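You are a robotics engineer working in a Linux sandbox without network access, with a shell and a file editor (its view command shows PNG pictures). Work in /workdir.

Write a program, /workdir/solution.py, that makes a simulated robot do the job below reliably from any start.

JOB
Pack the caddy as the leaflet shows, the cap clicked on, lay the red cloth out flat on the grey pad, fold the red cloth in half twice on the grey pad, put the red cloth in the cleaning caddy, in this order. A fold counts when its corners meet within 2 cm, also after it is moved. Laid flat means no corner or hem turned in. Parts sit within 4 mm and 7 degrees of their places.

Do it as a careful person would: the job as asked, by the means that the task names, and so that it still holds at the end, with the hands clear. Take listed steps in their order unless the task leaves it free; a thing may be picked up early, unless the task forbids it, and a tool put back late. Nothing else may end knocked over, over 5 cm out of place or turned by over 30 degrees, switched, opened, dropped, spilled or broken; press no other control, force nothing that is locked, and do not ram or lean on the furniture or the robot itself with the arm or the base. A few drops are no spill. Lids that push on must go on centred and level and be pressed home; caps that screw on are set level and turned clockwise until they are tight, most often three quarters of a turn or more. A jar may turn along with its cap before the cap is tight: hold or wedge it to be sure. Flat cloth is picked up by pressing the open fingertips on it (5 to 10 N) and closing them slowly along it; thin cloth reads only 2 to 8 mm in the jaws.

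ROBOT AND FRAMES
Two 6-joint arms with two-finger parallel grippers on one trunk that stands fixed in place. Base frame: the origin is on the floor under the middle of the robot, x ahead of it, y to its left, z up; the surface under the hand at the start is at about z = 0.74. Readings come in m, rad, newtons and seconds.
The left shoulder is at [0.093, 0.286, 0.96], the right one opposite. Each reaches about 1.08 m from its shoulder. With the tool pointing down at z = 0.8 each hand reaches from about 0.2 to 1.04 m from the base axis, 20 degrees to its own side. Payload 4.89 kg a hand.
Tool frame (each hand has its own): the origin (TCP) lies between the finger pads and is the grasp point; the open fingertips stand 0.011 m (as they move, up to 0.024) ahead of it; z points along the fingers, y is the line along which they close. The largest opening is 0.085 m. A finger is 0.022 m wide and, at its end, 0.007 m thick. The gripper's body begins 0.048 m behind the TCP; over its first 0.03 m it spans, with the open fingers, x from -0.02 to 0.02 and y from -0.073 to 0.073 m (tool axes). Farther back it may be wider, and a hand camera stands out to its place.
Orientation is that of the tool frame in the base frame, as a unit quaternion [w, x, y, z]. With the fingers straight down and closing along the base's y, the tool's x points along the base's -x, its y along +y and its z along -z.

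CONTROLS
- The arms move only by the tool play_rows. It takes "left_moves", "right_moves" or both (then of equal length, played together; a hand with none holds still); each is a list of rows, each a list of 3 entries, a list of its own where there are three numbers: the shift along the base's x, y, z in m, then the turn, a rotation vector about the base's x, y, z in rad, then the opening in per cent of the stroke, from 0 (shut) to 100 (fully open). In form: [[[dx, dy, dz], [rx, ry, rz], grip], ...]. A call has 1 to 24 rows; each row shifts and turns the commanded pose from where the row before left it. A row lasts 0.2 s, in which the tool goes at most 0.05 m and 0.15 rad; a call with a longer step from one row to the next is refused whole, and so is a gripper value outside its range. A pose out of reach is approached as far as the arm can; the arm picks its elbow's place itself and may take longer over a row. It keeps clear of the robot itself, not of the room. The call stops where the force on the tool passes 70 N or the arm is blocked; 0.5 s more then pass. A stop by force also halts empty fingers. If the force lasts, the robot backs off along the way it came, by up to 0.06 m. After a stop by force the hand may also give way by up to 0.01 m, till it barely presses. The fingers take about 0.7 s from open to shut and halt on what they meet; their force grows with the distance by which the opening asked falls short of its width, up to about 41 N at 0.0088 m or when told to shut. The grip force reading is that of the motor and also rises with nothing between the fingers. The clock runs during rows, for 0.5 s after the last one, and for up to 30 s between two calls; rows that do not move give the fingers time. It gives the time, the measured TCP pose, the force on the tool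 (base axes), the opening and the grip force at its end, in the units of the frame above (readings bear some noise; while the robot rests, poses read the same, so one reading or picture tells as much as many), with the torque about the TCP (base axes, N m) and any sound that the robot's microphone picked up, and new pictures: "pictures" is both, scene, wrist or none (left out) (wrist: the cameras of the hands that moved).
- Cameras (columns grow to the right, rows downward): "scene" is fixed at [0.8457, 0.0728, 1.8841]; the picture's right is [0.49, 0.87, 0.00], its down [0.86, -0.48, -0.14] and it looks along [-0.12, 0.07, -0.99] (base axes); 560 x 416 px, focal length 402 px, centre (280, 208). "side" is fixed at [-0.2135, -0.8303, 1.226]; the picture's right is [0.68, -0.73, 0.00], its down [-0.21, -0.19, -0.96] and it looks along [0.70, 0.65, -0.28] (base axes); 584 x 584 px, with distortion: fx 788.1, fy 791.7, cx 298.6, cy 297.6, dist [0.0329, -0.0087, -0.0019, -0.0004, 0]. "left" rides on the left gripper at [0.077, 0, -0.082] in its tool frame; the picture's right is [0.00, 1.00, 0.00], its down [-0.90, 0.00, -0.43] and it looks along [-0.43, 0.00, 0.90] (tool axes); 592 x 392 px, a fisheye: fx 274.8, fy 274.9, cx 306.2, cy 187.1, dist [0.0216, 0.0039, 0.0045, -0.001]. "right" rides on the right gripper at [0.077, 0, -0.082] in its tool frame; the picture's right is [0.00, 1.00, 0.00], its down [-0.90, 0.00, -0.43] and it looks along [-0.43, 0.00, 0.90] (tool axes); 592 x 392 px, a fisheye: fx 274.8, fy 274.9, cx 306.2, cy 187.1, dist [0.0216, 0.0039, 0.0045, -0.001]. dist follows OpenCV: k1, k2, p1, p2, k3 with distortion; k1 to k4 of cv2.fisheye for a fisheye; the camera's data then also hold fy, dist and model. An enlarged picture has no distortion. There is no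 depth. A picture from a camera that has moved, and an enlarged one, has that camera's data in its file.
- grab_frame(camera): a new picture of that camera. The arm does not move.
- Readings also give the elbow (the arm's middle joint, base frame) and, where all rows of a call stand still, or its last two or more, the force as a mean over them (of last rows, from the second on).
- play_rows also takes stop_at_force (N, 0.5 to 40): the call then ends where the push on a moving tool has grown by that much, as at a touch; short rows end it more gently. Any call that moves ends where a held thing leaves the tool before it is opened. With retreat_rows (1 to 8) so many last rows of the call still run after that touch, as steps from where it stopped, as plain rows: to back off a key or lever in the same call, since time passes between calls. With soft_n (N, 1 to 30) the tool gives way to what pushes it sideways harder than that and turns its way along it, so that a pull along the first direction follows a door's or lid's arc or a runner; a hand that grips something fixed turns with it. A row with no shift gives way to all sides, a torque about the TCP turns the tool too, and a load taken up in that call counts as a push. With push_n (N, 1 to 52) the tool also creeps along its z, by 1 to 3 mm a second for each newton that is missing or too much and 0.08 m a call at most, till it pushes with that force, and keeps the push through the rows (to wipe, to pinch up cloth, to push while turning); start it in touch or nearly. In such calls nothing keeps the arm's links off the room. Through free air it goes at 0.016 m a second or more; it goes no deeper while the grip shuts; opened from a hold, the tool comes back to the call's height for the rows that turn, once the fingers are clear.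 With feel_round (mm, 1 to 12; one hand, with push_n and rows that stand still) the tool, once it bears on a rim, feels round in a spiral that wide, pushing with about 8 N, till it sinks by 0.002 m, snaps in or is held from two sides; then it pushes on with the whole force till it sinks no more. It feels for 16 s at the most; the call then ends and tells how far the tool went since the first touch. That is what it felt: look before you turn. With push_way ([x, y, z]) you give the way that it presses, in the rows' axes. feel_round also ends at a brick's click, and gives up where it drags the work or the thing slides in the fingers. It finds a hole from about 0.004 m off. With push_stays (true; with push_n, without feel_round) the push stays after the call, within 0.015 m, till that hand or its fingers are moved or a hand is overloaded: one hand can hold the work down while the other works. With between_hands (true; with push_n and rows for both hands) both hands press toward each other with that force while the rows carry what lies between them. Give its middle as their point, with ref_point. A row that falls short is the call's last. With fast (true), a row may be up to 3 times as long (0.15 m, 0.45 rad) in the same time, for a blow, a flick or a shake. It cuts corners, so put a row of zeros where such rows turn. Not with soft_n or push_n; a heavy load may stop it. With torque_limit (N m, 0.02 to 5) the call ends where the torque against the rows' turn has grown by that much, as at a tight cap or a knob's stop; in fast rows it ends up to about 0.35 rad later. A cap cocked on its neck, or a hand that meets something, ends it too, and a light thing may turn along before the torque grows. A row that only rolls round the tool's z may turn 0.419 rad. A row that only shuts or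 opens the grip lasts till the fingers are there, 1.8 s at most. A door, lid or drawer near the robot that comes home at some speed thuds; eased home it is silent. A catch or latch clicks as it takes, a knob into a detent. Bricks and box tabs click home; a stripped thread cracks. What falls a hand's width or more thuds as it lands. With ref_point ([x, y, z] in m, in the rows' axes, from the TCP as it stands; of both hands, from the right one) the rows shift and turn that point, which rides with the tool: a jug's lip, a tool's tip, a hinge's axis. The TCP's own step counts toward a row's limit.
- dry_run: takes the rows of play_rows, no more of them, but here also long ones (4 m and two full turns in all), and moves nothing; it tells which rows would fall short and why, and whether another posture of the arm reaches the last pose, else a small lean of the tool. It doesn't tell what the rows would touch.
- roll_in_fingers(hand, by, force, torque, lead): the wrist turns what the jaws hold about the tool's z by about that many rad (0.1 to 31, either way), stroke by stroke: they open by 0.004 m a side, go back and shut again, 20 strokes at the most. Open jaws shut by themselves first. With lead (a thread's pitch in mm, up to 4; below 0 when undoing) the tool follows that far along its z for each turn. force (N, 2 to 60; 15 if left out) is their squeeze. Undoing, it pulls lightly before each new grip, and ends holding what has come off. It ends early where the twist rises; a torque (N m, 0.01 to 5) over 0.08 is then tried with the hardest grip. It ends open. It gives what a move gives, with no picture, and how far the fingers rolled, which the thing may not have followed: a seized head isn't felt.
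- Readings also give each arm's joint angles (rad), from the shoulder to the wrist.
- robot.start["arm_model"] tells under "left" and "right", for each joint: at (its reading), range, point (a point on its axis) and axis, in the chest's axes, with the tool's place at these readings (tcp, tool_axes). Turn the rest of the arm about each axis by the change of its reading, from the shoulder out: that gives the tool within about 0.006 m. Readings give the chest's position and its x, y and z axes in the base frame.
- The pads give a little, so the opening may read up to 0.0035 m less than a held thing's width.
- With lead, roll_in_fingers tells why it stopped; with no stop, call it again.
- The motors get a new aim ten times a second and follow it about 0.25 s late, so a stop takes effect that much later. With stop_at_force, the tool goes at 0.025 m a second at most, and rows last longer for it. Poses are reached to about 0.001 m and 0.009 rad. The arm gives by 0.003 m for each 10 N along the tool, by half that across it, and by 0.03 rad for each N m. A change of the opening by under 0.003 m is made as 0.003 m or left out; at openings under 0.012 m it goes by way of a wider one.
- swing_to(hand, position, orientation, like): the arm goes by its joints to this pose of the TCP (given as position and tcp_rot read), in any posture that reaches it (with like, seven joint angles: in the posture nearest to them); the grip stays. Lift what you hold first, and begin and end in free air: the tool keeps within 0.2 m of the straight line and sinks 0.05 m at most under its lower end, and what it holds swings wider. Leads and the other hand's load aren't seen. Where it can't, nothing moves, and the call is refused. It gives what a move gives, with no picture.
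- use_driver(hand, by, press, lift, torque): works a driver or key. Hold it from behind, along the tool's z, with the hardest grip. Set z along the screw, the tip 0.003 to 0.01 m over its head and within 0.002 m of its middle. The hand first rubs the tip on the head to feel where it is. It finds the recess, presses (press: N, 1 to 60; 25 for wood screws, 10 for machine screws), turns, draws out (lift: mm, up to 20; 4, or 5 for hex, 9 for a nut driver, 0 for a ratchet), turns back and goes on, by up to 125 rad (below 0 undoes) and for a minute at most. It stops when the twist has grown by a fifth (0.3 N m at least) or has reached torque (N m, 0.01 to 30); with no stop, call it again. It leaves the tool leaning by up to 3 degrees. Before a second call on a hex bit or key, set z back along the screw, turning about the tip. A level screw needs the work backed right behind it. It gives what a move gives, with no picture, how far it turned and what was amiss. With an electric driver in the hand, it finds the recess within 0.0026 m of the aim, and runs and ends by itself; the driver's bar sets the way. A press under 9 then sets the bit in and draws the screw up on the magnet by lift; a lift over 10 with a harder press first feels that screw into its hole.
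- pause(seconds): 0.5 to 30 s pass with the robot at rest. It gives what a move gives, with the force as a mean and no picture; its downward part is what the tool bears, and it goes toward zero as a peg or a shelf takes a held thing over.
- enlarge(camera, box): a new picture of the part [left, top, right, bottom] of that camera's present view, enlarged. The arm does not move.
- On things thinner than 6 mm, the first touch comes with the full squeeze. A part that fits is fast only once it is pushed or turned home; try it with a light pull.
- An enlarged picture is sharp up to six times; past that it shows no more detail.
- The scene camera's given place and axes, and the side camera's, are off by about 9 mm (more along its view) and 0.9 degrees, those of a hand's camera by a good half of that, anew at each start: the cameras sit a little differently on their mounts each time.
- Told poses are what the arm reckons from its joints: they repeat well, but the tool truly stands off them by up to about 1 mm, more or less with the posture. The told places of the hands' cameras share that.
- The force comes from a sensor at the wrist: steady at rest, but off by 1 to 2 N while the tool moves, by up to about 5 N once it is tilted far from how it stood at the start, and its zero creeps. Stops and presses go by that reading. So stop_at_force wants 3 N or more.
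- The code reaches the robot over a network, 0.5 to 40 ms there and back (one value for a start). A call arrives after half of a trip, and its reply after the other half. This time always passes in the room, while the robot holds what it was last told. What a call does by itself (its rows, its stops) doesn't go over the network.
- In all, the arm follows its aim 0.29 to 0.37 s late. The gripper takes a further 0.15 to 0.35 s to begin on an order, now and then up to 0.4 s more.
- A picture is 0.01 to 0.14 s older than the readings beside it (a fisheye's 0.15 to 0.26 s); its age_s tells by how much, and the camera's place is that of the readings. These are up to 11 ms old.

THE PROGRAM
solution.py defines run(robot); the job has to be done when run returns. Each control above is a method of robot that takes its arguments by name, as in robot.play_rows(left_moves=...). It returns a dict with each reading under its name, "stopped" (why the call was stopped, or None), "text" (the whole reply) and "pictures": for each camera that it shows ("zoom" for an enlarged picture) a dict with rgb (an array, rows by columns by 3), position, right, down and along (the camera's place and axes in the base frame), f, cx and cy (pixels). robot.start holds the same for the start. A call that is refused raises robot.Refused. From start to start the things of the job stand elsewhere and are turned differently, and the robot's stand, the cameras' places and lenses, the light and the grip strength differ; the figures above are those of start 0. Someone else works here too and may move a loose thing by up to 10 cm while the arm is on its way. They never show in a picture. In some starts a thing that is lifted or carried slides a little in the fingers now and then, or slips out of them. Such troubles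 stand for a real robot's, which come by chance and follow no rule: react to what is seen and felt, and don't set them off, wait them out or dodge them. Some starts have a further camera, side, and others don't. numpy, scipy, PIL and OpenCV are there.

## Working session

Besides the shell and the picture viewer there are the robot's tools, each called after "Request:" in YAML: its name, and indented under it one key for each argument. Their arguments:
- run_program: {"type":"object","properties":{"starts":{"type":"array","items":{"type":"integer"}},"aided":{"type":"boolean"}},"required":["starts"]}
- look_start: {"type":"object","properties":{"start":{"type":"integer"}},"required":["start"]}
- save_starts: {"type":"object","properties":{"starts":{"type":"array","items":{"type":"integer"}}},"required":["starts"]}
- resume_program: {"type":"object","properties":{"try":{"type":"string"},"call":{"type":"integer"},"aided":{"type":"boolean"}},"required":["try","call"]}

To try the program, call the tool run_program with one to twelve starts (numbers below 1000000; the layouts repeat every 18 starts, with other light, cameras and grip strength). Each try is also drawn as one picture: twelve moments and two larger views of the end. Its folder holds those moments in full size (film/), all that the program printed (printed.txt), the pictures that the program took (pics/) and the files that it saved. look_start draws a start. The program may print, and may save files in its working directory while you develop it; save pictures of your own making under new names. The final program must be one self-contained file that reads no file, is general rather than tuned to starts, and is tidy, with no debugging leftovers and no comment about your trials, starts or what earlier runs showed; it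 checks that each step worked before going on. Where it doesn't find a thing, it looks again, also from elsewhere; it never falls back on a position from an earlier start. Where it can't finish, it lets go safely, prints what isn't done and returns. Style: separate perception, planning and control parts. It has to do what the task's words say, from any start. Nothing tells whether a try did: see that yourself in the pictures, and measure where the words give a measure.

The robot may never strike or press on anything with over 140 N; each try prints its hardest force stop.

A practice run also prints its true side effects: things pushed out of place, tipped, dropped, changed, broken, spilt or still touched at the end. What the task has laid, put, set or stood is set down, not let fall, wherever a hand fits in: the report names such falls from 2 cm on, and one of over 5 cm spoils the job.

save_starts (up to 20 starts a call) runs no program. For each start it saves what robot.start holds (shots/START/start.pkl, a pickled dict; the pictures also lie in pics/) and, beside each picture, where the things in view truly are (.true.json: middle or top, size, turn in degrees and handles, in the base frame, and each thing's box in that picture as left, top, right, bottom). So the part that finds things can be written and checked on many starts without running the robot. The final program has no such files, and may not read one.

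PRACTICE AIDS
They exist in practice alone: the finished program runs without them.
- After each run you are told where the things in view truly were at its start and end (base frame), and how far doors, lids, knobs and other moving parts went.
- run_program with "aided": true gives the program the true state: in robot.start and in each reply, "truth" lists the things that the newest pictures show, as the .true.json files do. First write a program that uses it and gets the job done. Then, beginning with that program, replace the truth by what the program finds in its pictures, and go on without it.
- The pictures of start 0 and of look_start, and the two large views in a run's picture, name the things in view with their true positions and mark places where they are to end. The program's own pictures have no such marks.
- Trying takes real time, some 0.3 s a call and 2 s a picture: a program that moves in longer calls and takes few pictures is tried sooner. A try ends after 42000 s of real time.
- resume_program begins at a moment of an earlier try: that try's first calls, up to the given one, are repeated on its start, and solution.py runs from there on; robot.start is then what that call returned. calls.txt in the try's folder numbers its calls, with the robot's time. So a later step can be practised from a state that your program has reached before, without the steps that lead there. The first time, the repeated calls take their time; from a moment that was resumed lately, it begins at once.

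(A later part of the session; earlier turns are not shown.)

```bash
cd /workdir/dev; wc -l src/*.py; cat src/80_fold.py
```

```text
    31 src/00_head.py
   114 src/10_geom.py
   189 src/20_camera.py
   138 src/25_edges.py
   181 src/30_fixtures.py
   278 src/35_parts.py
   224 src/40_cloth.py
   124 src/50_kin.py
   127 src/55_room.py
   172 src/57_grasps.py
   484 src/60_holds.py
   150 src/70_ctl.py
   319 src/72_survey.py
   238 src/75_pack.py
   368 src/80_fold.py
    68 src/90_job.py
  3205 total
# ======================================================================================
# Control: spreading, folding and stowing the cloth
# ======================================================================================

PINCH_FORCE = 7.0
# Least openings of the shut jaws with two plies of cloth between them, as in a pinch, and with four.
TWO_PLIES, FOUR_PLIES = 0.0017, 0.0031


class Pincher:
    """Takes hold of cloth, carries it and lets it go."""

    def __init__(self, rig, room, survey):
        self.rig, self.room, self.survey = rig, room, survey
        self.planner = self.sheet = None

    def inspect(self):
        """Looks at the cloth and at what stands round it, with the hands out of the way."""
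        self.sheet = self.survey.cloth()
        self.planner = ClothPlanner(self.rig.arms, self.room)
        inspected(self, self.sheet)  #D
        return self.sheet

    def holding(self, hand):
        return self.rig.asked[hand] == 0.0 and 0.0012 < self.rig.gap(hand) < 0.03

    def follow(self, steps, gaps=None, **options):
        """Takes the hands through a list of holds; returns the last."""
        path = self.planner.path(steps, 0.0 if gaps is None else gaps)
        self.rig.move(path, None if gaps is None else dict.fromkeys(path, gaps), **options)
        return steps[-1]

    def carry(self, steps, **options):
        """The same with the cloth in the fingers."""
        holds = self.follow(steps, **options)
        if not all(map(self.holding, holds)):
            raise Trouble("the cloth has slipped from the fingers")
        return holds

    def press(self, hand, force):
        """Lowers the hand from just over the cloth till it pushes on it."""
        rig = self.rig
        idle = rig.force(hand)[2]
        for _ in range(3):
            rig.grip({hand: rig.asked[hand]}, rows=6, push_n=force, push_way=[0, 0, -1])
            if rig.force(hand)[2] - idle > 0.65 * force:
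                break
        log("  press", hand, balance(rig, hand))  #D

    def pinch(self, holds):
        """Presses the open fingertips on the cloth, shuts them along it and lifts it a little."""
        rig, empty, lifted = self.rig, list(holds), {}
        for hand in sorted(holds, key=lambda h: -holds[h].p[0]):
            rig.travel(hand, holds[hand].opened().pose(PINCH_GAP).raised(PINCH_HOVER), PINCH_GAP)
        for gap in PINCH_GAP + np.array([0.0, 0.006, 0.012]):
            for hand in empty:
                pose = holds[hand].opened().pose(gap)
                if gap > PINCH_GAP:
                    rig.move({hand: pose.raised(PINCH_HOVER)}, {hand: gap}, step=0.01)
                rig.move({hand: pose.raised(0.006)}, step=0.01, stop_at_force=5.0)
                self.press(hand, PINCH_FORCE)
            self.gather({hand: holds[hand] for hand in empty}, gap)
            lifted.update({h: holds[h].at(Hold.of(rig.pose(h)).p + 0.018 * UP) for h in empty})
            try:
                rig.move({h: lifted[h].pose() for h in empty}, step=0.005)
            except Stopped:
                rig.rest()
            pinched(rig, holds)  #D
            empty = [hand for hand in holds if rig.gap(hand) < TWO_PLIES]
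            if not empty:
                return lifted
        raise Trouble("the fingers did not catch the cloth")

    def gather(self, holds, gap):
        """Shuts the pressed fingers slowly, rubbing a little; they rise as they grow longer."""
        rig, parts = self.rig, np.minimum(np.arange(1, 14) / 10, 1.0)
        gaps = np.where(gap * (1 - parts) > 0.012, gap * (1 - parts), 0.0)
        rise = finger_reach(0.0) - finger_reach(gap) - 0.0008
        rig.play({h: [rig.pose(h).shifted(t * (hold.draw * hold.line + rise * UP)
                                          + 0.0006 * (i % 2) * heading(hold.yaw)) for i, t in enumerate(parts)]
                  for h, hold in holds.items()}, dict.fromkeys(holds, gaps))

    def lay_down(self, holds, end):
        """Lowers the pinched cloth to the end holds, or till a hand bears on it, and lets it go."""
        self.carry(course(holds, end, 3), stop_at_force=8.0)
        self.unpinch({h: hold.shifted(max(Hold.of(self.rig.pose(h)).p[2] - hold.p[2], 0.0) * UP)
                      for h, hold in end.items()})

    def unpinch(self, holds):
        """Opens the fingers on the cloth as they were shut, which smooths the pinch out, and lifts them."""
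        for gap in np.arange(PINCH_GAP, 0.013, -0.008):
            opened = {h: hold.toward(hold.opened(), gap / PINCH_GAP) for h, hold in holds.items()}
            if self.planner.allows(opened, gap):
                break
        gaps = np.maximum(gap * np.minimum(np.arange(2, 10) / 7, 1.0), 0.012)
        self.follow([holds] + course(holds, opened, 7), gaps)
        self.withdraw(opened)

    def withdraw(self, holds):
        """Lifts the empty hands; the robot may take the end of their push for a loss, and stop."""
        gap = max(self.rig.asked[hand] for hand in holds)
        try:
            self.follow([shifted(holds, PINCH_HOVER * UP)], [gap])
        except Stopped:
            self.follow([shifted(holds, PINCH_HOVER * UP)], [gap])

    def free_hands(self):
        """Frees the hands after trouble; cloth that hangs from one of them is laid on the pad."""
        rig, pad = self.rig, self.room.pad
        holder = next((hand for hand in HANDS if self.holding(hand)
                       and rig.pose(hand).p[2] > pad.p[2] + 0.07), None)
        for hand in HANDS:
            if hand != holder and not rig.parked(hand):
                rig.grip({hand: max(rig.gap(hand), 0.03)})
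                clear = rig.arms[hand].drawn_in(backed_off(rig.pose(hand), 0.04))
                rig.move({hand: [clear, rig.arms[hand].drawn_in(clear.raised(0.03))]}, step=0.015)
                rig.park(hand)
        if holder:
            try:
                self.follow(self.planner.trailing({holder: Hold.of(rig.pose(holder))}))
            finally:
                self.unpinch({holder: Hold.of(rig.pose(holder))})


class Spreader(Pincher):
    """Lays the cloth flat on the pad."""

    def __init__(self, rig, room, survey):
        super().__init__(rig, room, survey)
        self.opener, self.strokes = Opener(), 0

    def lay_flat(self):
        """Works on the cloth till it lies flat on the pad; returns its Quad."""
        for _ in self.rig.attempts(60):
            sheet = self.inspect()
            try:
                quad = Quad(sheet) if sheet.share > 0.9 else None
                if not self.improve(sheet, quad):
                    return quad
            except Trouble as trouble:
                log("TROUBLE", trouble)  #D
                print("Trying again, as %s." % trouble)
                self.free_hands()
        raise Hopeless("the cloth does not lie flat")

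    def improve(self, sheet, quad):
        """Does what the cloth needs next; tells whether it needed anything."""
        pad = self.room.pad
        flat = quad and not quad.flaw(0)
        if (sheet.share > 0.96 and self.strokes < 2 and not quad.flaw(0, 0.014)
                and (quad.tucked.max() > 0.0099 or not flat and quad.lacking.max() > 0.014)):
            self.strokes += 1
            self.smooth(quad, int(np.argmax(quad.tucked if flat else quad.lacking)))
        elif flat:
            if np.abs(pad.inverse().apply(quad.corners)[:, :2]).max() < Pad.SIDE / 2 - 0.002:
                return False
            self.slide(quad, int(np.argmax(quad.outs @ (pad.p - quad.middle))))
        elif not any(map(self.open_out, self.opener.grabs(sheet, quad))):
            raise Trouble("the hands cannot reach the cloth")
        return True

    def smooth(self, quad, corner):
        """Unrolls a corner that is turned in, and presses it down."""
        (ironing, drawing), steps = self.planner.wringing(quad, corner)
        log("  SMOOTH", ironing, quad.corners[corner], quad.lacking)  #D
        holds = self.drag(steps, [drawing])
        shot(self.rig, "wrung", holds[ironing].p, 0.15)  #D
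        self.press(ironing, PINCH_FORCE)
        self.withdraw(holds)

    def open_out(self, grab):
        """Lifts the cloth by a grab and lays it down again; tells whether the hands could reach it."""
        alone = len(grab.places) == 1
        carry = self.planner.hauling(grab) if alone else self.planner.spreading(grab)
        if carry is None:
            return False
        planned(self, carry)  #D
        holds, self.strokes = self.pinch(carry.start), 0
        if alone:
            *steps, end = self.planner.trailing(holds)
            self.opener.note(end, [])
            self.lay_down(self.carry(steps), end)
        else:
            span = self.stretch(carry, holds)
            self.opener.note(carry.end, [hand for hand in HANDS if self.rig.gap(hand) > FOUR_PLIES + 0.0004])
            self.lay_out(grab, carry, span)
        return True

    def stretch(self, carry, holds):
        """Takes the pinched cloth aloft and draws it taut; returns how far apart the hands then are."""
        rig = self.rig
        span = min(np.linalg.norm(holds["left"].p - holds["right"].p) - 0.002, 0.26)
        holds = self.carry(course(holds, carry.aloft(spanned(carry.end, span)), 20, 0.5))
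        if not 0.22 < span < 0.25:
            rig.rest()
            apart = course(holds, spanned(holds, 0.42), int((0.42 - span) / 0.005))
            self.carry([holds] + list(itertools.takewhile(self.planner.allows, apart)), stop_at_force=3.0)
            span = np.linalg.norm(Hold.of(rig.pose("left")).p - Hold.of(rig.pose("right")).p) - 0.003
        hung(rig, span)  #D
        return span

    def lay_out(self, grab, carry, span):
        """Trails the hanging cloth over the pad and lets it go: a bundle well inside, a sheet past the edge."""
        end = shifted(spanned(carry.end, span), max(span / 2 - 0.15, 0.0) * self.room.pad.R[:, 1])
        hang = 0.252 + min(grab.unseen / 3, 0.06)
        high, touching, trailing = carry.aloft(end), carry.aloft(end, hang), carry.hanging(end, 0.2, hang - 0.035)
        low = self.carry(course(high, touching, 4) + course(touching, trailing, 7)
                         + course(trailing, shifted(end, 0.012 * UP), 13))
        hem = at_height(middle_of(low), middle_of(end)[2])
        sheet = self.survey.cloth_round(hem - 0.14 * carry.way, 0.4)
        log("  extent", [round(sheet.breadth(hem, -carry.way, d), 3) for d in (0.1, 0.2, 0.22)], grab.drape); sheet.share and inspected(self, sheet)  #D
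        if grab.drape and sheet.breadth(hem, -carry.way, 0.205) > 0.24:
            self.unpinch(self.carry(course(low, self.planner.beyond_brink(end, 0.035), 7)))
            self.slide(Quad(self.inspect()), 0)
        elif not sheet.breadth(hem, -carry.way, 0.12):
            back = shifted(end, -0.08 * carry.way)
            self.lay_down(self.carry(course(low, shifted(back, 0.03 * UP), 6)), back)
        else:
            self.lay_down(low, end)

    def slide(self, quad, edge):
        """Draws the cloth by this edge to the pad's middle."""
        self.withdraw(self.drag(self.planner.sliding(quad, edge), HANDS))

    def drag(self, steps, pressing):
        """Takes the shut fingertips through the holds, with these hands pressed on the cloth."""
        rig, above = self.rig, shifted(steps[0], PINCH_HOVER * UP)
        for hand, pose in sorted(self.planner.poses(above).items(), key=lambda item: -item[1].p[0]):
            rig.travel(hand, pose, 0.0)
        self.follow(course(above, {h: hold.shifted(0.005 * (h in pressing) * UP) for h, hold in steps[0].items()}, 4))
        for hand in pressing:
            self.press(hand, 4.0)
        depth = {h: (Hold.of(rig.pose(h)).p[2] - steps[0][h].p[2]) * UP for h in HANDS}
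        return self.follow([{h: hold.shifted(depth[h]) for h, hold in holds.items()} for holds in steps + steps[-1:]])


class Folder(Spreader):
    """Folds the flat cloth and stows it, and looks at it after each step."""

    def fold_once(self, quad):
        """Folds the flat cloth in half; returns its Quad, and the hand and hold that keep an end of its spine."""
        keeper = HANDS[int(self.room.pad.p[1] < -0.02)]
        carry, free = self.planner.folding(quad, keeper), other_hand(keeper)
        if carry is None:
            raise Trouble("the hands cannot reach the cloth's middle line")
        planned(self, carry)  #D
        self.opener = Opener(favoured=-carry.way)
        carry.end = self.carry(self.planner.doubling(carry, self.pinch(carry.start)))
        shot(self.rig, "down", middle_of(carry.end) - 0.05 * carry.way)  #D
        self.slip_off(free, carry.end[free], 0.045 * carry.way - 0.003 * UP)
        waiting = self.planner.clamping(free, carry.end[keeper].p, carry.way, SIDES[keeper])
        self.rig.travel(free, waiting.shifted(-CLAMP_RUN * carry.way).pose(), CLAMP_GAP)
        middle = at_height(middle_of(carry.end) - 0.06 * carry.way, self.room.pad.p[2] + 0.002)
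        return self.checked(self.survey.cloth_round(middle, 0.4), 1), keeper, carry.end[keeper]

    def checked(self, sheet, folds):
        """The Quad of a sheet that should be neatly folded so many times."""
        sheet.share and inspected(self, sheet); log("FOLD", folds, corner_spread(self.rig)); checkpoint(self.rig, "fold%d" % folds)  #D
        if abs(sheet.share * 2 ** folds - 1) > 0.25:
            raise Trouble("the cloth is not folded in half")
        quad = Quad(sheet)
        if quad.flaw(folds):
            raise Trouble("the fold is not neat: " + quad.flaw(folds))
        return quad

    def slip_off(self, hand, hold, run):
        """Opens the fingers a little and draws them off the cloth's edge."""
        self.follow([{hand: hold}] * 3, [0.022] * 3)
        self.withdraw(self.follow(course({hand: hold}, {hand: hold.shifted(run)}, 6), [0.022] * 6))

    def clamp(self, hand, hold, least, aside=0.0):
        """Shuts the level fingers on all plies of a hem that juts out over the table's edge.

        The lower finger draws back as it rises, so that it straightens a drooping ply.
        Coming in this far to the left, it then runs along the edge, and so lifts a corner that hangs down.
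        """
        rig, shut, comb = self.rig, hold.pose(), aside * self.room.pad.R[:, 1]
        wide, way = shut.shifted(comb - 0.006 * UP), unit(at_height(shut.R[:, 2], 0.0))
        rig.travel(hand, wide.shifted(-CLAMP_RUN * way), CLAMP_GAP)
        rig.move({hand: wide}, step=0.012, stop_at_force=6.0)
        tipshot(rig, [hand], "open", 0.0, 0.12)  #D
        rows, stages = np.arange(1, 24), (0, 7, 10, 20, 23)
        shifts = np.array([comb - 0.006 * UP, comb - 0.008 * way, comb + 0.001 * UP, 0.004 * UP, np.zeros(3)])
        rig.play({hand: [shut.shifted([np.interp(row, stages, axis) for axis in shifts.T]) for row in rows]},
                 {hand: np.interp(rows, stages, (CLAMP_GAP, 0.024, 0.024, 0.024, 0.014))})
        tipshot(rig, [hand], "combed", 0.0, 0.12)  #D
        rig.grip({hand: 0.0})
        pinched(rig, [hand]); shot(rig, "clamp", hold.p, 0.2)  #D
        if rig.gap(hand) < least:
            raise Trouble("the fingers did not catch all plies")
        return hold

    def fold_again(self, quad, keeper, spine):
        """Takes the jutting corners, and turns that end of the doubled cloth over onto the other."""
        planner, free, side = self.planner, other_hand(keeper), SIDES[keeper]
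        near, far = quad.corners[[2, 3][::int(side)]]
        outward = unit(near - far)
        way = side * np.cross(outward, UP)
        corners = self.clamp(free, planner.clamping(free, near - 0.012 * outward, way, side), TWO_PLIES, -side * COMB)
        holds = {keeper: spine, free: corners}
        steps, lay = planner.turning_over(holds, keeper, (near + far) / 2, way), quad.sheet.end(far, -outward, way)
        self.carry(steps[:14])
        shot(self.rig, "mid", quad.middle + 0.05 * UP, 0.35)  #D
        sheet = self.survey.cloth_round(far + 0.07 * (way + outward), 0.26)
        sheet.share and inspected(self, sheet)  #D
        lies = sheet.end(far, -outward, way)
        log("  crept", lay.p, lies.p, np.degrees(bearing((lies @ lay.inverse()).R[:, 0])))  #D
        holds = self.carry(planner.steered(steps[14:], lies.shifted(LEAD @ [-way, outward]) @ lay.inverse()))
        shot(self.rig, "over", middle_of(holds), 0.25)  #D
        self.opener = Opener(corner=lies.p)
        self.slip_off(keeper, holds[keeper], 0.03 * way + 0.012 * UP)
        self.slip_off(free, holds[free], -0.028 * way + 0.012 * UP)
        quad = self.checked(self.inspect(), 2)
        log("  corners off", np.linalg.norm((quad.corners - lies.p)[:, :2], axis=1).min())  #D
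        if np.linalg.norm((quad.corners - lies.p)[:, :2], axis=1).min() > 0.017:
            raise Trouble("the upper corners lie past the lower ones")
        return quad

    def shove(self, hand, steps):
        """Sets the open fingers on the pad behind the folded cloth, and takes them through the holds."""
        rig, pose = self.rig, steps[0][hand].pose(SHOVE_GAP)
        rig.travel(hand, pose.raised(PINCH_HOVER), SHOVE_GAP)
        rig.move({hand: pose.raised(0.004)}, step=0.012, stop_at_force=5.0)
        self.press(hand, 3.0)
        sunk = (rig.pose(hand).p[2] - pose.p[2] + 0.0005) * UP
        steps = [shifted(holds, sunk) for holds in steps]
        self.follow(steps + steps[-1:], [SHOVE_GAP] * (len(steps) + 1))
        shot(rig, "shoved", middle_of(steps[-1]) - 0.06 * self.room.pad.R[:, 0], 0.25)  #D
        self.withdraw(self.follow([shifted(steps[-1], 0.008 * self.room.pad.R[:, 0] + 0.002 * UP)], [SHOVE_GAP]))

    def take_folded(self, quad, aside):
        """Brings the folded cloth's hems over the table's edge and clamps them, this far left of their middle."""
        depth = (quad.midpoint(0) - quad.midpoint(2)) @ quad.outs[0]

        def grip():
            return quad.midpoint(0) + aside * np.cross(UP, quad.outs[0]) - depth * quad.outs[0]

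        way, dent = self.room.pad.R[:, 0], 0.004
        for _ in range(4):
            self.shove(*self.planner.shoving(quad, grip(), way, JUT + dent))
            quad = Quad(self.inspect())
            way, short = quad.outs[0], self.planner.inside(grip()) + JUT
            log("  jut", JUT - short, "skew", math.degrees(bearing(way)))  #D
            if short < 0.009:
                return self.clamp("right", self.planner.clamping("right", grip(), way, -1), FOUR_PLIES)
            dent = min(dent + short / 3, 0.01)
        raise Trouble("the folded cloth does not come to the table's edge")

    def stow(self, quad, open_side):
        """Lays the folded cloth in the caddy's tray; its corners lie to the left (1) or right (-1)."""
        room, aside = self.room, open_side * OFF_MIDDLE
        hold = self.take_folded(quad, aside)
        self.opener = Opener()
        holds = self.carry(self.planner.ferrying(self.planner.stowing(hold, aside)))
        shot(self.rig, "ferry", self.rig.pose("right").p - 0.08 * UP)  #D
        self.survey.track_caddy(Box(Pose(holds["right"].p - 0.08 * UP), (0.2, 0.2, 0.18), is_round=True))
        self.planner = ClothPlanner(self.rig.arms, room)
        carry = self.planner.stowing(hold, aside)
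        holds = self.carry(self.planner.bedding(carry, holds))
        shot(self.rig, "down", room.caddy.apply(Caddy.TRAY_MIDDLE))  #D
        self.slip_off("right", holds["right"], 0.018 * carry.way + 0.02 * UP)
        sheet = self.inspect()
        shot(self.rig, "stowed", room.caddy.apply(Caddy.TRAY_MIDDLE))  #D
        log("STOWED", corner_spread(self.rig)); checkpoint(self.rig, "stowed")  #D
        if np.abs(room.caddy.inverse().apply(sheet.outline) - Caddy.TRAY_MIDDLE)[:, :2].max() > 0.118:
            raise Trouble("the cloth does not lie inside the tray")
        if not 0.2 < sheet.share < 0.3 or Quad(sheet).blunt.max() > 0.024:
            raise Trouble("the cloth has come out of its folds")
```

```bash
cd /workdir/dev; cat src/60_holds.py
```

```text
# ======================================================================================
# Planning: pinches of the cloth, and the ways along which it is carried
# ======================================================================================

PINCH_GAP, PINCH_HOVER = 0.042, 0.04
CLAMP_GAP, CLAMP_RUN, COMB, SHOVE_GAP = 0.05, 0.05, 0.045, 0.07
# The doubled cloth: how far its hems lie behind the fingers, its skew, and how far a corner juts out.
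FLAP, SKEW, OVERHANG = 0.132, 0.31, 0.028
# The second fold: how high the spine and the corners rise, and how steeply the corners come down.
SPINE_RISE, CORNER_RISE, CORNER_PITCH = 0.098, 0.117, 0.7
# How far the upper corners are laid past the lower hems and short of their end, as they shift on being stowed.
LEAD = np.array([0.006, 0.002])
# The folded cloth: how far it is shoved over the table's edge, and how far off its middle it is clamped.
JUT, OFF_MIDDLE = 0.024, 0.022


class Hold:
    """Where a hand's shut fingertips are, the hand's yaw, and its tilt as a rotation vector.

    draw is how far the hand goes along its closing line while the jaws shut on the cloth.
    """

    def __init__(self, point, yaw, tilt=(0.0, 0.0, 0.0), draw=0.0):
        self.p, self.yaw, self.tilt, self.draw = np.array(point, float), yaw, np.array(tilt, float), draw

    @classmethod
    def of(cls, pose):
        axis = np.cross(-UP, pose.R[:, 2])
        tilt = unit(axis) * math.atan2(np.linalg.norm(axis), -pose.R[2, 2])
        hold = cls(pose.p, bearing(-(turn(-tilt) @ pose.R)[:, 0]), tilt)
        return hold.shifted(pose.p - hold.pose().p)

    @property
    def line(self):
        return heading(self.yaw + math.pi / 2)

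    def at(self, point):
        return Hold(point, self.yaw, self.tilt, self.draw)

    def shifted(self, shift):
        return self.at(self.p + shift)

    def tilted(self, tilt):
        return Hold(self.p, self.yaw, self.tilt + tilt, self.draw)

    def opened(self):
        return self.shifted(-self.draw * self.line)

    def toward(self, other, part):
        return Hold(self.p + part * (other.p - self.p), self.yaw + part * (other.yaw - self.yaw),
                    self.tilt + part * (other.tilt - self.tilt), other.draw)

    def pose(self, gap=0.0):
        """The tool's pose, with the lowest edge of its fingertips at the hold's height."""
        R = turn(self.tilt) @ tool_axes(self.yaw)
        dip = 0.009 * abs(R[2, 0]) + (gap / 2 + 0.003) * abs(R[2, 1])
        return Pose(self.p - finger_reach(gap) * R[:, 2] + dip * UP, R)


def shifted(holds, shift):
    return {hand: hold.shifted(shift) for hand, hold in holds.items()}


def middle_of(holds):
    return np.mean([hold.p for hold in holds.values()], axis=0)


def inward(holds):
    """For each hand the level direction toward the other; none for a hand that works alone."""
    return {hand: unit(at_height(middle_of(holds) - hold.p, 0.0)) for hand, hold in holds.items()}


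def spanned(holds, span):
    """Two holds, this far apart about their middle."""
    return {h: holds[h].at(middle_of(holds) - span / 2 * way) for h, way in inward(holds).items()}


def course(start, end, count, rise=1.0):
    """Holds from start to end, two hands as if joined by a rod; a rise over 1 changes height late."""
    first, last = middle_of(start), middle_of(end)

    def hold(hand, t):
        a, b = (start[hand].p - first)[:2], (end[hand].p - last)[:2]
        arm = (1 - t) * np.linalg.norm(a) + t * np.linalg.norm(b)
        point = first + t * (last - first) + arm * heading(bearing(a) + t * wrap(bearing(b) - bearing(a)))
        return start[hand].toward(end[hand], t).at(at_height(point, start[hand].toward(end[hand], t ** rise).p[2]))

    return [{hand: hold(hand, t) for hand in start} for t in np.arange(1, count + 1) / count]


class Pinch:
    """Where the open fingers are set, the heading along which they close, and what that costs.

    sides tells which way the hand may face: to the left (1) or right (-1) of that heading.
    """

    def __init__(self, point, line, cost=0.0, sides=(1, -1)):
        self.p, self.line, self.cost, self.sides = point, line, cost, sides


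class Grab:
    """One or two places by which to lift the cloth, each with the pinches that would do there.

    The cloth lies toward body from them; unseen is how much of the held hem may lie beyond them unseen.
    A pinch leaves a pleat, which falls open if it is let go over the table's edge: that is to drape.
    """

    def __init__(self, places, body=None, unseen=0.0, drape=False):
        self.places, self.body, self.unseen, self.drape = places, body, unseen, drape


def hem_grab(sheet, hem):
    """Holds near the ends of a hem, best with the fingers closing across it."""
    places = []
    for along, end in ((0.03, 1.0), (hem.length - 0.03, -1.0)):
        point, out = hem.at(along)
        places.append([Pinch(point - inset * out, bearing(out) + end * skew, cost)
                       for inset, skew, cost in ((0.029, 0.0, 0.0), (0.029, math.pi / 4, 3.0),
                                                 (0.032, -math.pi / 4, 4.0), (0.016, math.pi / 2, 5.0))])
    return Grab(places, np.cross(UP, unit(places[1][0].p - places[0][0].p)),
                max(CLOTH_SIDE - hem.length, 0.0), hem.length > 0.22 and sheet.share > 0.38)


def tip_grab(sheet, tips):
    """Holds just inside tips of the outline, with both fingers on the cloth; None if there is no room."""
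    middle, places = sheet.outline.mean(0), []
    for tip in tips:
        inside = unit(np.mean([p for p in sheet.outline if np.linalg.norm(p - tip) < 0.06], axis=0) - tip)
        pinches = [Pinch(tip + inset * inside, bearing(inside) + skew, 40 * inset)
                   for inset in (0.03, 0.04, 0.055) for skew in np.array([0, 2, 1, -1]) * math.pi / 4]
        places.append([pinch for pinch in pinches if sheet.depth(
            pinch.p + np.outer([0.025, 0.0, -0.025], heading(pinch.line))).min() > 0.002][:5])
    body = np.cross(UP, unit(tips[-1] - tips[0]))
    return Grab(places, body * math.copysign(1.0, body @ (middle - tips[0]))) if all(places) else None


class Opener:
    """Chooses by what to lift the cloth so that it opens, from how it lies and what the last lifts gave.

    Hems that face the favoured way come first; a corner that is known to lie on top comes before all.
    """

    def __init__(self, favoured=np.zeros(3), corner=None):
        self.favoured, self.corner = favoured, corner
        self.shunned, self.best, self.stalls = None, 0.0, 0

    def promise(self, hem, quad):
        """Of cloth that is all but flat, and so has a quad, the hems at its bluntest corners promise most."""
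        if quad:
            return np.square(quad.blunt) @ (cdist(quad.corners, hem.line).min(1) < 0.09)
        return hem.merit + 0.07 * hem.at(hem.length / 2)[1] @ self.favoured

    def grabs(self, sheet, quad):
        """By a hem, else by the cloth's two ends, else by one corner; in another order once it stalls."""
        self.stalls = self.stalls + 1 if sheet.share < self.best + 0.03 else 0
        self.best = max(self.best - 0.03, sheet.share)
        hems = sorted(sheet.hems(), key=lambda hem: -self.promise(hem, quad))
        long = [hem for hem in hems if hem.merit > 0.08 and hem.length > 0.16]
        short = [hem for hem in hems if hem not in long and hem.merit > 0.055 and hem.length > 0.12]
        tips = sheet.tips(self.shunned)
        grabs = [tip_grab(sheet, [tip]) for tip in tips
                 if self.corner is not None and np.linalg.norm(tip - self.corner) < 0.05]
        grabs += [hem_grab(sheet, hem) for hem in long + short]
        grabs += [tip_grab(sheet, sheet.ends())] if sheet.share < 0.7 else []
        grabs = list(filter(None, grabs + [tip_grab(sheet, [tip]) for tip in tips[:2]]))
        patience = 5 if long and long[0].length > 0.26 and not quad else 2
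        first = max(self.stalls - patience, 0) % max(len(grabs), 1)
        return grabs[first:] + grabs[:first]

    def note(self, holds, doubled):
        """Takes in where the hands have laid the cloth down, and which of them held it doubled."""
        self.corner, self.favoured = None, np.zeros(3)
        if len(holds) == 1:
            self.shunned, self.best, self.stalls = middle_of(holds), 0.0, 0
        elif len(doubled) == 1:
            self.favoured = inward(holds)[doubled[0]]


class Carry:
    """A plan for the cloth: the holds at which it is pinched and let go, and the way it is laid."""

    def __init__(self, cost, start, end, way):
        self.cost, self.start, self.end, self.way = cost, start, end, way

    def hanging(self, holds, back, height):
        """Upright holds this far short of the given ones, and this much higher."""
        return {h: hold.shifted(height * UP - back * self.way).tilted(-hold.tilt) for h, hold in holds.items()}

    def aloft(self, holds, height=0.335):
        """The holds from which the whole hanging cloth is laid."""
        return self.hanging(holds, 0.31, height)

    def leaning(self, holds, angle):
        """The holds with the wrists ahead of the fingertips by this angle."""
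        return {h: hold.tilted(angle * np.cross(UP, self.way)) for h, hold in holds.items()}


class ClothPlanner:
    """Finds postures in which the hands hold the cloth, clear of the room and of each other."""

    def __init__(self, arms, room):
        self.arms, self.room = arms, room
        self.boxes = Boxes(room.boxes(cloth=False) + [room.slab(-0.015)])

    def options(self, hand, hold, level):
        """(cost, hold, balls) for each lean that the hand can take; level keeps both fingertips down."""
        arm, options = self.arms[hand], []
        axes = [(0.0, hold.line)] + ([] if level else [(1.5, heading(hold.yaw))])
        for (cost, axis), lean in itertools.product(axes, np.arange(-0.72, 0.73, 0.09)):
            leaning = hold.tilted(lean * axis)
            shut, wide = leaning.pose(), leaning.opened().pose(PINCH_GAP)
            if arm.reaches(shut, 0.012) and arm.reaches(wide.raised(PINCH_HOVER), 0.008):
                free = self.boxes.gap(arm.balls(wide, PINCH_GAP))
                if free > 0.004:
                    options.append((cost + 3 * lean ** 2 + 40 * max(0.015 - free, 0.0), leaning,
                                    arm.balls(shut, 0.02)))
        return sorted(options, key=lambda option: option[0])

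    @staticmethod
    def together(options):
        """The cheapest of the hands' options that leave room for each other: its cost and holds."""
        for choice in sorted(itertools.product(*options.values()), key=lambda c: sum(o[0] for o in c)):
            if len(choice) == 1 or ball_gap(choice[0][2], choice[1][2]) > 0.012:
                return sum(o[0] for o in choice), {h: o[1] for h, o in zip(options, choice)}
        return np.inf, None

    def carries(self, pinches, motion, way, cost=0.0):
        """The cheapest ways to pinch the cloth and to let it go after a motion, which is a Pose."""
        swing, choices = bearing(motion.R[:, 0]), {}
        steady = (inward({hand: options[0] for hand, options in pinches.items()}) if len(pinches) > 1
                  else dict.fromkeys(pinches, -way @ motion.R))
        for hand in pinches:
            arm, choices[hand] = self.arms[hand], []
            for pinch, side in ((pinch, side) for pinch in pinches[hand] for side in pinch.sides):
                start = Hold(pinch.p, pinch.line + side * math.pi / 2)
                start.draw = PINCH_GAP / 2 * start.line @ steady[hand]
                start.p += start.draw * start.line
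                end = Hold(motion.apply(start.p), start.yaw + swing, draw=start.draw)
                roll = arm.roll(start.pose()) - swing + wrap(arm.outward(end.p) - arm.outward(start.p))
                if abs(roll) < arm.roll_limit - 0.3:
                    first, last = (self.options(hand, hold, hold is start) for hold in (start, end))
                    if first and last:
                        choices[hand].append((pinch.cost + first[0][0] + last[0][0], pinch.cost, first, last))
        carries = []
        for choice in sorted(itertools.product(*choices.values()), key=lambda c: sum(o[0] for o in c)):
            if len(carries) > 2 and sum(o[0] for o in choice) > min(c.cost for c in carries) - cost:
                break
            a, start = self.together({h: o[2] for h, o in zip(choices, choice)})
            b, end = self.together({h: o[3] for h, o in zip(choices, choice)}) if start else (a, None)
            if end:
                carries.append(Carry(cost + a + b + sum(o[1] for o in choice), start, end, way))
        return carries

    def feasible(self, carries, steps):
        """The cheapest carry for which the hands can follow the holds that steps(carry) gives."""
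        return next((carry for carry in sorted(carries, key=lambda c: c.cost)[:12]
                     if all(map(self.allows, steps(carry)))), None)

    def allows(self, holds, gap=0.0):
        try:
            return bool(self.poses(holds, gap))
        except Trouble:
            return False

    def spreading(self, grab):
        """How to lift the cloth by a grab and lay it toward the robot, with the same face up if possible."""
        pad, points = self.room.pad, np.array([place[0].p for place in grab.places])
        goal = pad.apply([-0.13 - min(grab.unseen / 4, 0.025), 0.005 + min(grab.unseen / 2, 0.055), 0.002])
        way = -pad.R[:, 0]
        for body in (grab.body, -grab.body):
            swing = wrap(bearing(-way) - bearing(body))
            if abs(swing) < 2.0:
                R = turn(UP * swing)
                order = 1 if (R @ (points[0] - points[1])) @ pad.R[:, 1] > 0 else -1
                carry = self.feasible(
                    self.carries(dict(zip(HANDS, grab.places[::order])), Pose(goal - R @ points.mean(0), R), way),
                    lambda c: course(c.start, c.aloft(c.end), 10, 0.5) + course(c.aloft(c.end), c.end, 6)
                    + [self.beyond_brink(c.end, 0.035)])
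                if carry:
                    carry.flip = body is not grab.body  #D
                    return carry
        return None

    def beyond_brink(self, holds, distance, way=None):
        """The holds, shifted back along the way till all are this far past the table's edge."""
        pad = self.room.pad
        way = pad.R[:, 0] if way is None else way
        inside = max(self.inside(hold.p) for hold in holds.values())
        return shifted(holds, -(inside + distance) / (way @ pad.R[:, 0]) * way)

    def inside(self, point):
        """How far behind the table's near edge a point lies."""
        return self.room.pad.inverse().apply(point)[0] + self.room.brink

    def sliding(self, quad, edge):
        """The holds by which the shut fingertips draw the cloth, by this edge, to the pad's middle."""
        out, sheet = quad.outs[edge], quad.sheet
        now = Pose(at_height(quad.midpoint(edge), self.room.pad.p[2]), turn(UP * bearing(out)))
        breadth = now.inverse().apply(sheet.outline)[:, 1]
        goal = self.room.pad @ Pose(np.zeros(3), turn(UP * edge * math.pi / 2))
        motion = goal @ Pose([CLOTH_SIDE / 2, -(breadth.min() + breadth.max()) / 2, 0.0]) @ now.inverse()
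        points = []
        for side in (1, -1):
            line = now.apply([[-0.022 - run, side * (quad.lengths[edge] / 2 - 0.035 - run / 2), 0.0]
                              for run in np.arange(0.0, 0.1, 0.005)])
            points.append(line[np.argmax(sheet.depth(line) > 0.016)])
        points.sort(key=lambda point: -point[1] - 0.3 * point[0])
        for order, yaw in itertools.product((1, -1), (0.0, 0.6, -0.6, 1.5)):
            start = {h: Hold(point, SIDES[h] * yaw) for h, point in zip(HANDS, points[::order])}
            end = {h: Hold(motion.apply(hold.p), hold.yaw + bearing(motion.R[:, 0])) for h, hold in start.items()}
            steps = [start] + course(start, end, 14)
            if all(map(self.allows, steps)):
                return steps
        raise Trouble("the hands have no room to slide the cloth")

    def hauling(self, grab):
        """How one hand lifts the cloth by a grab and trails it over the pad."""
        carries, pinches = [], grab.places[0]
        for hand, cost in (("left", 0.0), ("right", 1.0)):
            carries += self.carries({hand: pinches}, Pose(np.zeros(3)), np.zeros(3), cost)
        return self.feasible(carries, lambda c: self.trailing(c.start))

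    def trailing(self, holds):
        """The holds by which one hand takes the cloth aloft and lays it across the pad."""
        pad, (hand, hold), arms = self.room.pad, next(iter(holds.items())), self.arms
        last = pad.apply([-0.06, 0.27 if hand == "left" else 0.2, 0.006])
        first = pad.apply([0.05, -0.08, 0.42])
        high, end = ({hand: Hold(point, hold.yaw + arms[hand].outward(point) - arms[hand].outward(hold.p))}
                     for point in (first, last))
        up = {hand: hold.shifted(0.2 * UP).tilted(-hold.tilt)}
        return course(holds, up, 7) + course(up, high, 12, 0.6) + course(high, high, 2) + course(high, end, 22)

    def folding(self, quad, keeper):
        """How to lift the cloth by its middle line and lay it doubled, its spine away from the robot.

        It is laid askew, so that its corners on the keeper's side jut out over the table's edge.
        """
        pad, side, carries = self.room.pad, SIDES[keeper], []
        way = pad.R @ heading(side * SKEW)
        corner = pad.apply([-self.room.brink - OVERHANG, side * 0.132, 0.006])
        goal = corner + FLAP * way - side * CLOTH_SIDE / 2 * np.cross(UP, way)
        for edge in range(4):
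            ends = np.array([quad.midpoint((edge + 1) % 4), quad.midpoint((edge - 1) % 4)])
            middle, out = ends.mean(0), np.cross(unit(ends[0] - ends[1]), UP)
            pinches = {hand: [Pinch(end - 0.017 * unit(end - middle), bearing(out),
                                    sides=(-side,) if hand == keeper else (1, -1))]
                       for hand, end in zip(HANDS, ends)}
            swing = wrap(bearing(way) - bearing(out))
            if abs(swing) < 2.0:
                R = turn(UP * swing)
                carries += self.carries(pinches, Pose(goal - R @ middle, R), way, abs(swing))
        return self.feasible(carries, lambda c: self.doubling(c, c.start)
                             + [shifted(c.leaning(c.end, 0.5), 0.05 * way)])

    def doubling(self, carry, holds):
        """The holds by which the pinched middle line rises, goes back and draws its flaps over the table's edge."""
        up = {h: hold.shifted(0.165 * UP).tilted(-hold.tilt) for h, hold in carry.start.items()}
        back = shifted(self.beyond_brink(carry.end, 0.045, carry.way), 0.16 * UP)
        low, end = shifted(back, -0.125 * UP), carry.leaning(carry.end, 0.5)
        over = carry.leaning(shifted(low, 0.14 * carry.way - 0.012 * UP), 0.5)
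        return (course(holds, up, 8) + course(up, back, 14) + course(back, low, 7)
                + course(low, over, 10) + course(over, end, 8))

    def clamping(self, hand, point, way, side):
        """The hold that takes a jutting hem by its faces, on the line through a point and along the way.

        It is as level as the arm allows, and its fingertips all but meet the table's flank;
        its camera is on the right (side 1) or left (-1).
        """
        ahead, arm = self.room.pad.R[:, 0], self.arms[hand]
        clear = 0.002 + 0.011 * abs(np.cross(ahead, way)[2])
        point = at_height(point - (self.inside(point) + clear) / (way @ ahead) * way, self.room.pad.p[2] - 0.003)
        for dip in np.arange(0.0, 0.51, 0.05):
            hold = Hold(point, bearing(way) + side * math.pi / 2, (math.pi / 2 - dip) * np.cross(way, UP))
            if all(arm.reaches(hold.shifted(-back * way - 0.006 * UP).pose(), 0.006) for back in (0.0, CLAMP_RUN)):
                return hold
        raise Trouble("the %s hand does not reach the cloth's hem" % hand)

    def turning_over(self, holds, keeper, middle, way):
        """The holds by which one end of the doubled cloth goes over the line through middle along way.

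        It rises slack, so as not to drag the other end, and comes down less so.
        """
        steps, across = [], np.cross(UP, way)
        for part in np.arange(1, 29) / 28:
            side = math.cos(math.pi * part) * 0.4 + (1 - 2 * part) * 0.6
            height = 1 - side ** 1.1 if side > 0 else (1 - (-side) ** 1.4) ** 0.75
            steps.append({})
            for hand, hold in holds.items():
                rise, roll, pitch = (SPINE_RISE, 1, 0.0) if hand == keeper else (CORNER_RISE, -1, CORNER_PITCH)
                arm, landing = (hold.p - middle) @ across, self.room.pad.p[2] + 0.01 - hold.p[2]
                steps[-1][hand] = Hold(hold.p + arm * (side - 1) * across + (rise * height + part * landing) * UP,
                                       hold.yaw + SIDES[keeper] * roll * part * math.pi,
                                       hold.tilt + pitch * max(2 * part - 1, 0.0) * across)
        return steps

    @staticmethod
    def steered(steps, motion):
        """The steps, bent more and more till they end where this motion takes their last holds."""
        shifts = {hand: motion.apply(hold.p) - hold.p for hand, hold in steps[-1].items()}
        return [{hand: hold.shifted(min(1.5 * (i + 1) / len(steps), 1.0) * shifts[hand])
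                 for hand, hold in holds.items()} for i, holds in enumerate(steps)]

    def wringing(self, quad, corner):
        """The holds by which one hand draws the flat cloth away from under the other's shut fingertips.

        Those stay just over the cloth, so that a corner that is turned in passes under them and unrolls.
        """
        tip, lack = at_height(quad.corners[corner], self.room.pad.p[2]), quad.lacking[corner]
        out = unit(quad.outs[corner] + quad.outs[corner - 1])
        still, grip = tip - (0.026 + 1.2 * lack) * out + 0.0035 * UP, tip - 0.35 * out
        order = 1 if out @ self.room.pad.R[:, 1] > 0 else -1
        for hands, yaw in itertools.product((HANDS[::order], HANDS[::-order]), (0.0, 0.6, -0.6, 1.5)):
            start = {hands[0]: Hold(still, wrap(bearing(out) + math.pi / 2, math.pi)),
                     hands[1]: Hold(grip, SIDES[hands[1]] * yaw)}
            end = {**start, hands[1]: start[hands[1]].shifted(-(0.02 + 1.4 * lack) * out)}
            steps = [start] + [{h: start[h].toward(end[h], t) for h in hands} for t in np.arange(1, 13) / 12]
            if all(map(self.allows, steps + [shifted(start, PINCH_HOVER * UP), shifted(end, PINCH_HOVER * UP)])):
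                return hands, steps
        raise Trouble("the hands have no room to smooth the cloth")

    def shoving(self, quad, grip, way, jut):
        """A hand, and the holds by which its open fingers shove the folded cloth from behind.

        The cloth turns in line with the way, and the grip point of its hems comes to jut out this far.
        """
        pad, out = self.room.pad, quad.outs[0]
        swing, mean = turn(UP * (bearing(way) - bearing(out))), unit(out + way)
        middle = quad.midpoint(0) - CLOTH_SIDE / 4 * out
        back = at_height(quad.midpoint(0) + 0.011 * out, pad.p[2])
        run = (self.inside(middle + swing @ (grip - middle)) + jut) / (mean @ pad.R[:, 0])
        goal = middle + swing @ (back - middle) - run * mean
        for hand, lean in itertools.product(HANDS, (0.0, 0.15, 0.3)):
            start, end = ({hand: Hold(point, bearing(facing), lean * np.cross(facing, UP))}
                          for point, facing in ((back + 0.01 * out, out), (goal, way)))
            if self.arms[hand].reaches(start[hand].pose(SHOVE_GAP)) and self.allows(start, SHOVE_GAP):
                return hand, [start] + course(start, end, 14)
        raise Trouble("the hands have no room to shove the folded cloth")

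    def stowing(self, hold, aside):
        """The Carry that lays the folded cloth, clamped this far left of its near hem's middle, in the tray."""
        caddy = self.room.caddy
        way = -caddy.R[:, 1]
        end = caddy.apply(Caddy.TRAY_MIDDLE) + 0.052 * way + 0.8 * aside * np.cross(way, UP) + 0.006 * UP
        swing = wrap(bearing(-way) - bearing(hold.pose().R[:, 2]))
        return Carry(0.0, {"right": hold}, {"right": Hold(end, hold.yaw + swing, 0.55 * np.cross(UP, way))}, way)

    @staticmethod
    def ferrying(carry):
        """The holds by which the folded cloth is peeled off the pad and goes over to the caddy."""
        up = {h: hold.shifted(0.145 * UP + 0.09 * hold.pose().R[:, 2]).tilted(-0.9 * hold.tilt)
              for h, hold in carry.start.items()}
        return course(carry.start, up, 14, 0.8) + course(up, carry.hanging(carry.end, 0.2, 0.14), 14)

    @staticmethod
    def bedding(carry, holds):
        """The holds by which the hanging folded cloth is drawn over the caddy's wall into the tray."""
        low = carry.hanging(carry.end, 0.165, 0.1)
        inside = carry.leaning(carry.hanging(carry.end, 0.07, 0.045), 0.55)
        return course(holds, low, 4) + course(low, inside, 8) + course(inside, carry.end, 7)

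    def poses(self, holds, gap=0.0):
        """Poses for these holds, leaning as little more as reach and room demand."""
        for apart in np.arange(0.0, 0.7, 0.06):
            poses = {}
            for (hand, hold), way in zip(holds.items(), inward(holds).values()):
                arm = self.arms[hand]
                outward = np.cross(heading(arm.outward(hold.p)), UP)
                leaning = (hold.tilted(apart * np.cross(UP, -way) + lean * outward).pose(gap)
                           for lean in np.arange(0.0, 1.2, 0.03))
                poses[hand] = next((pose for pose in leaning if arm.reaches(pose, 0.005)), None)
                if poses[hand] is None:
                    raise Trouble("the %s hand does not reach where the cloth has to go" % hand)
            balls = [self.arms[h].balls(pose, gap) for h, pose in poses.items()]
            if min(map(self.boxes.gap, balls)) < 0.002:
                break
            if len(balls) == 1 or ball_gap(*balls) > 0.008:
                return poses
        raise Trouble("the hands have no room to carry the cloth")

    def path(self, steps, gaps=0.0):
        """For each hand, the poses for a list of holds."""
        poses = [self.poses(holds, gap) for holds, gap in zip(steps, np.broadcast_to(gaps, len(steps)))]
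        return {hand: [step[hand] for step in poses] for hand in poses[0]}
```

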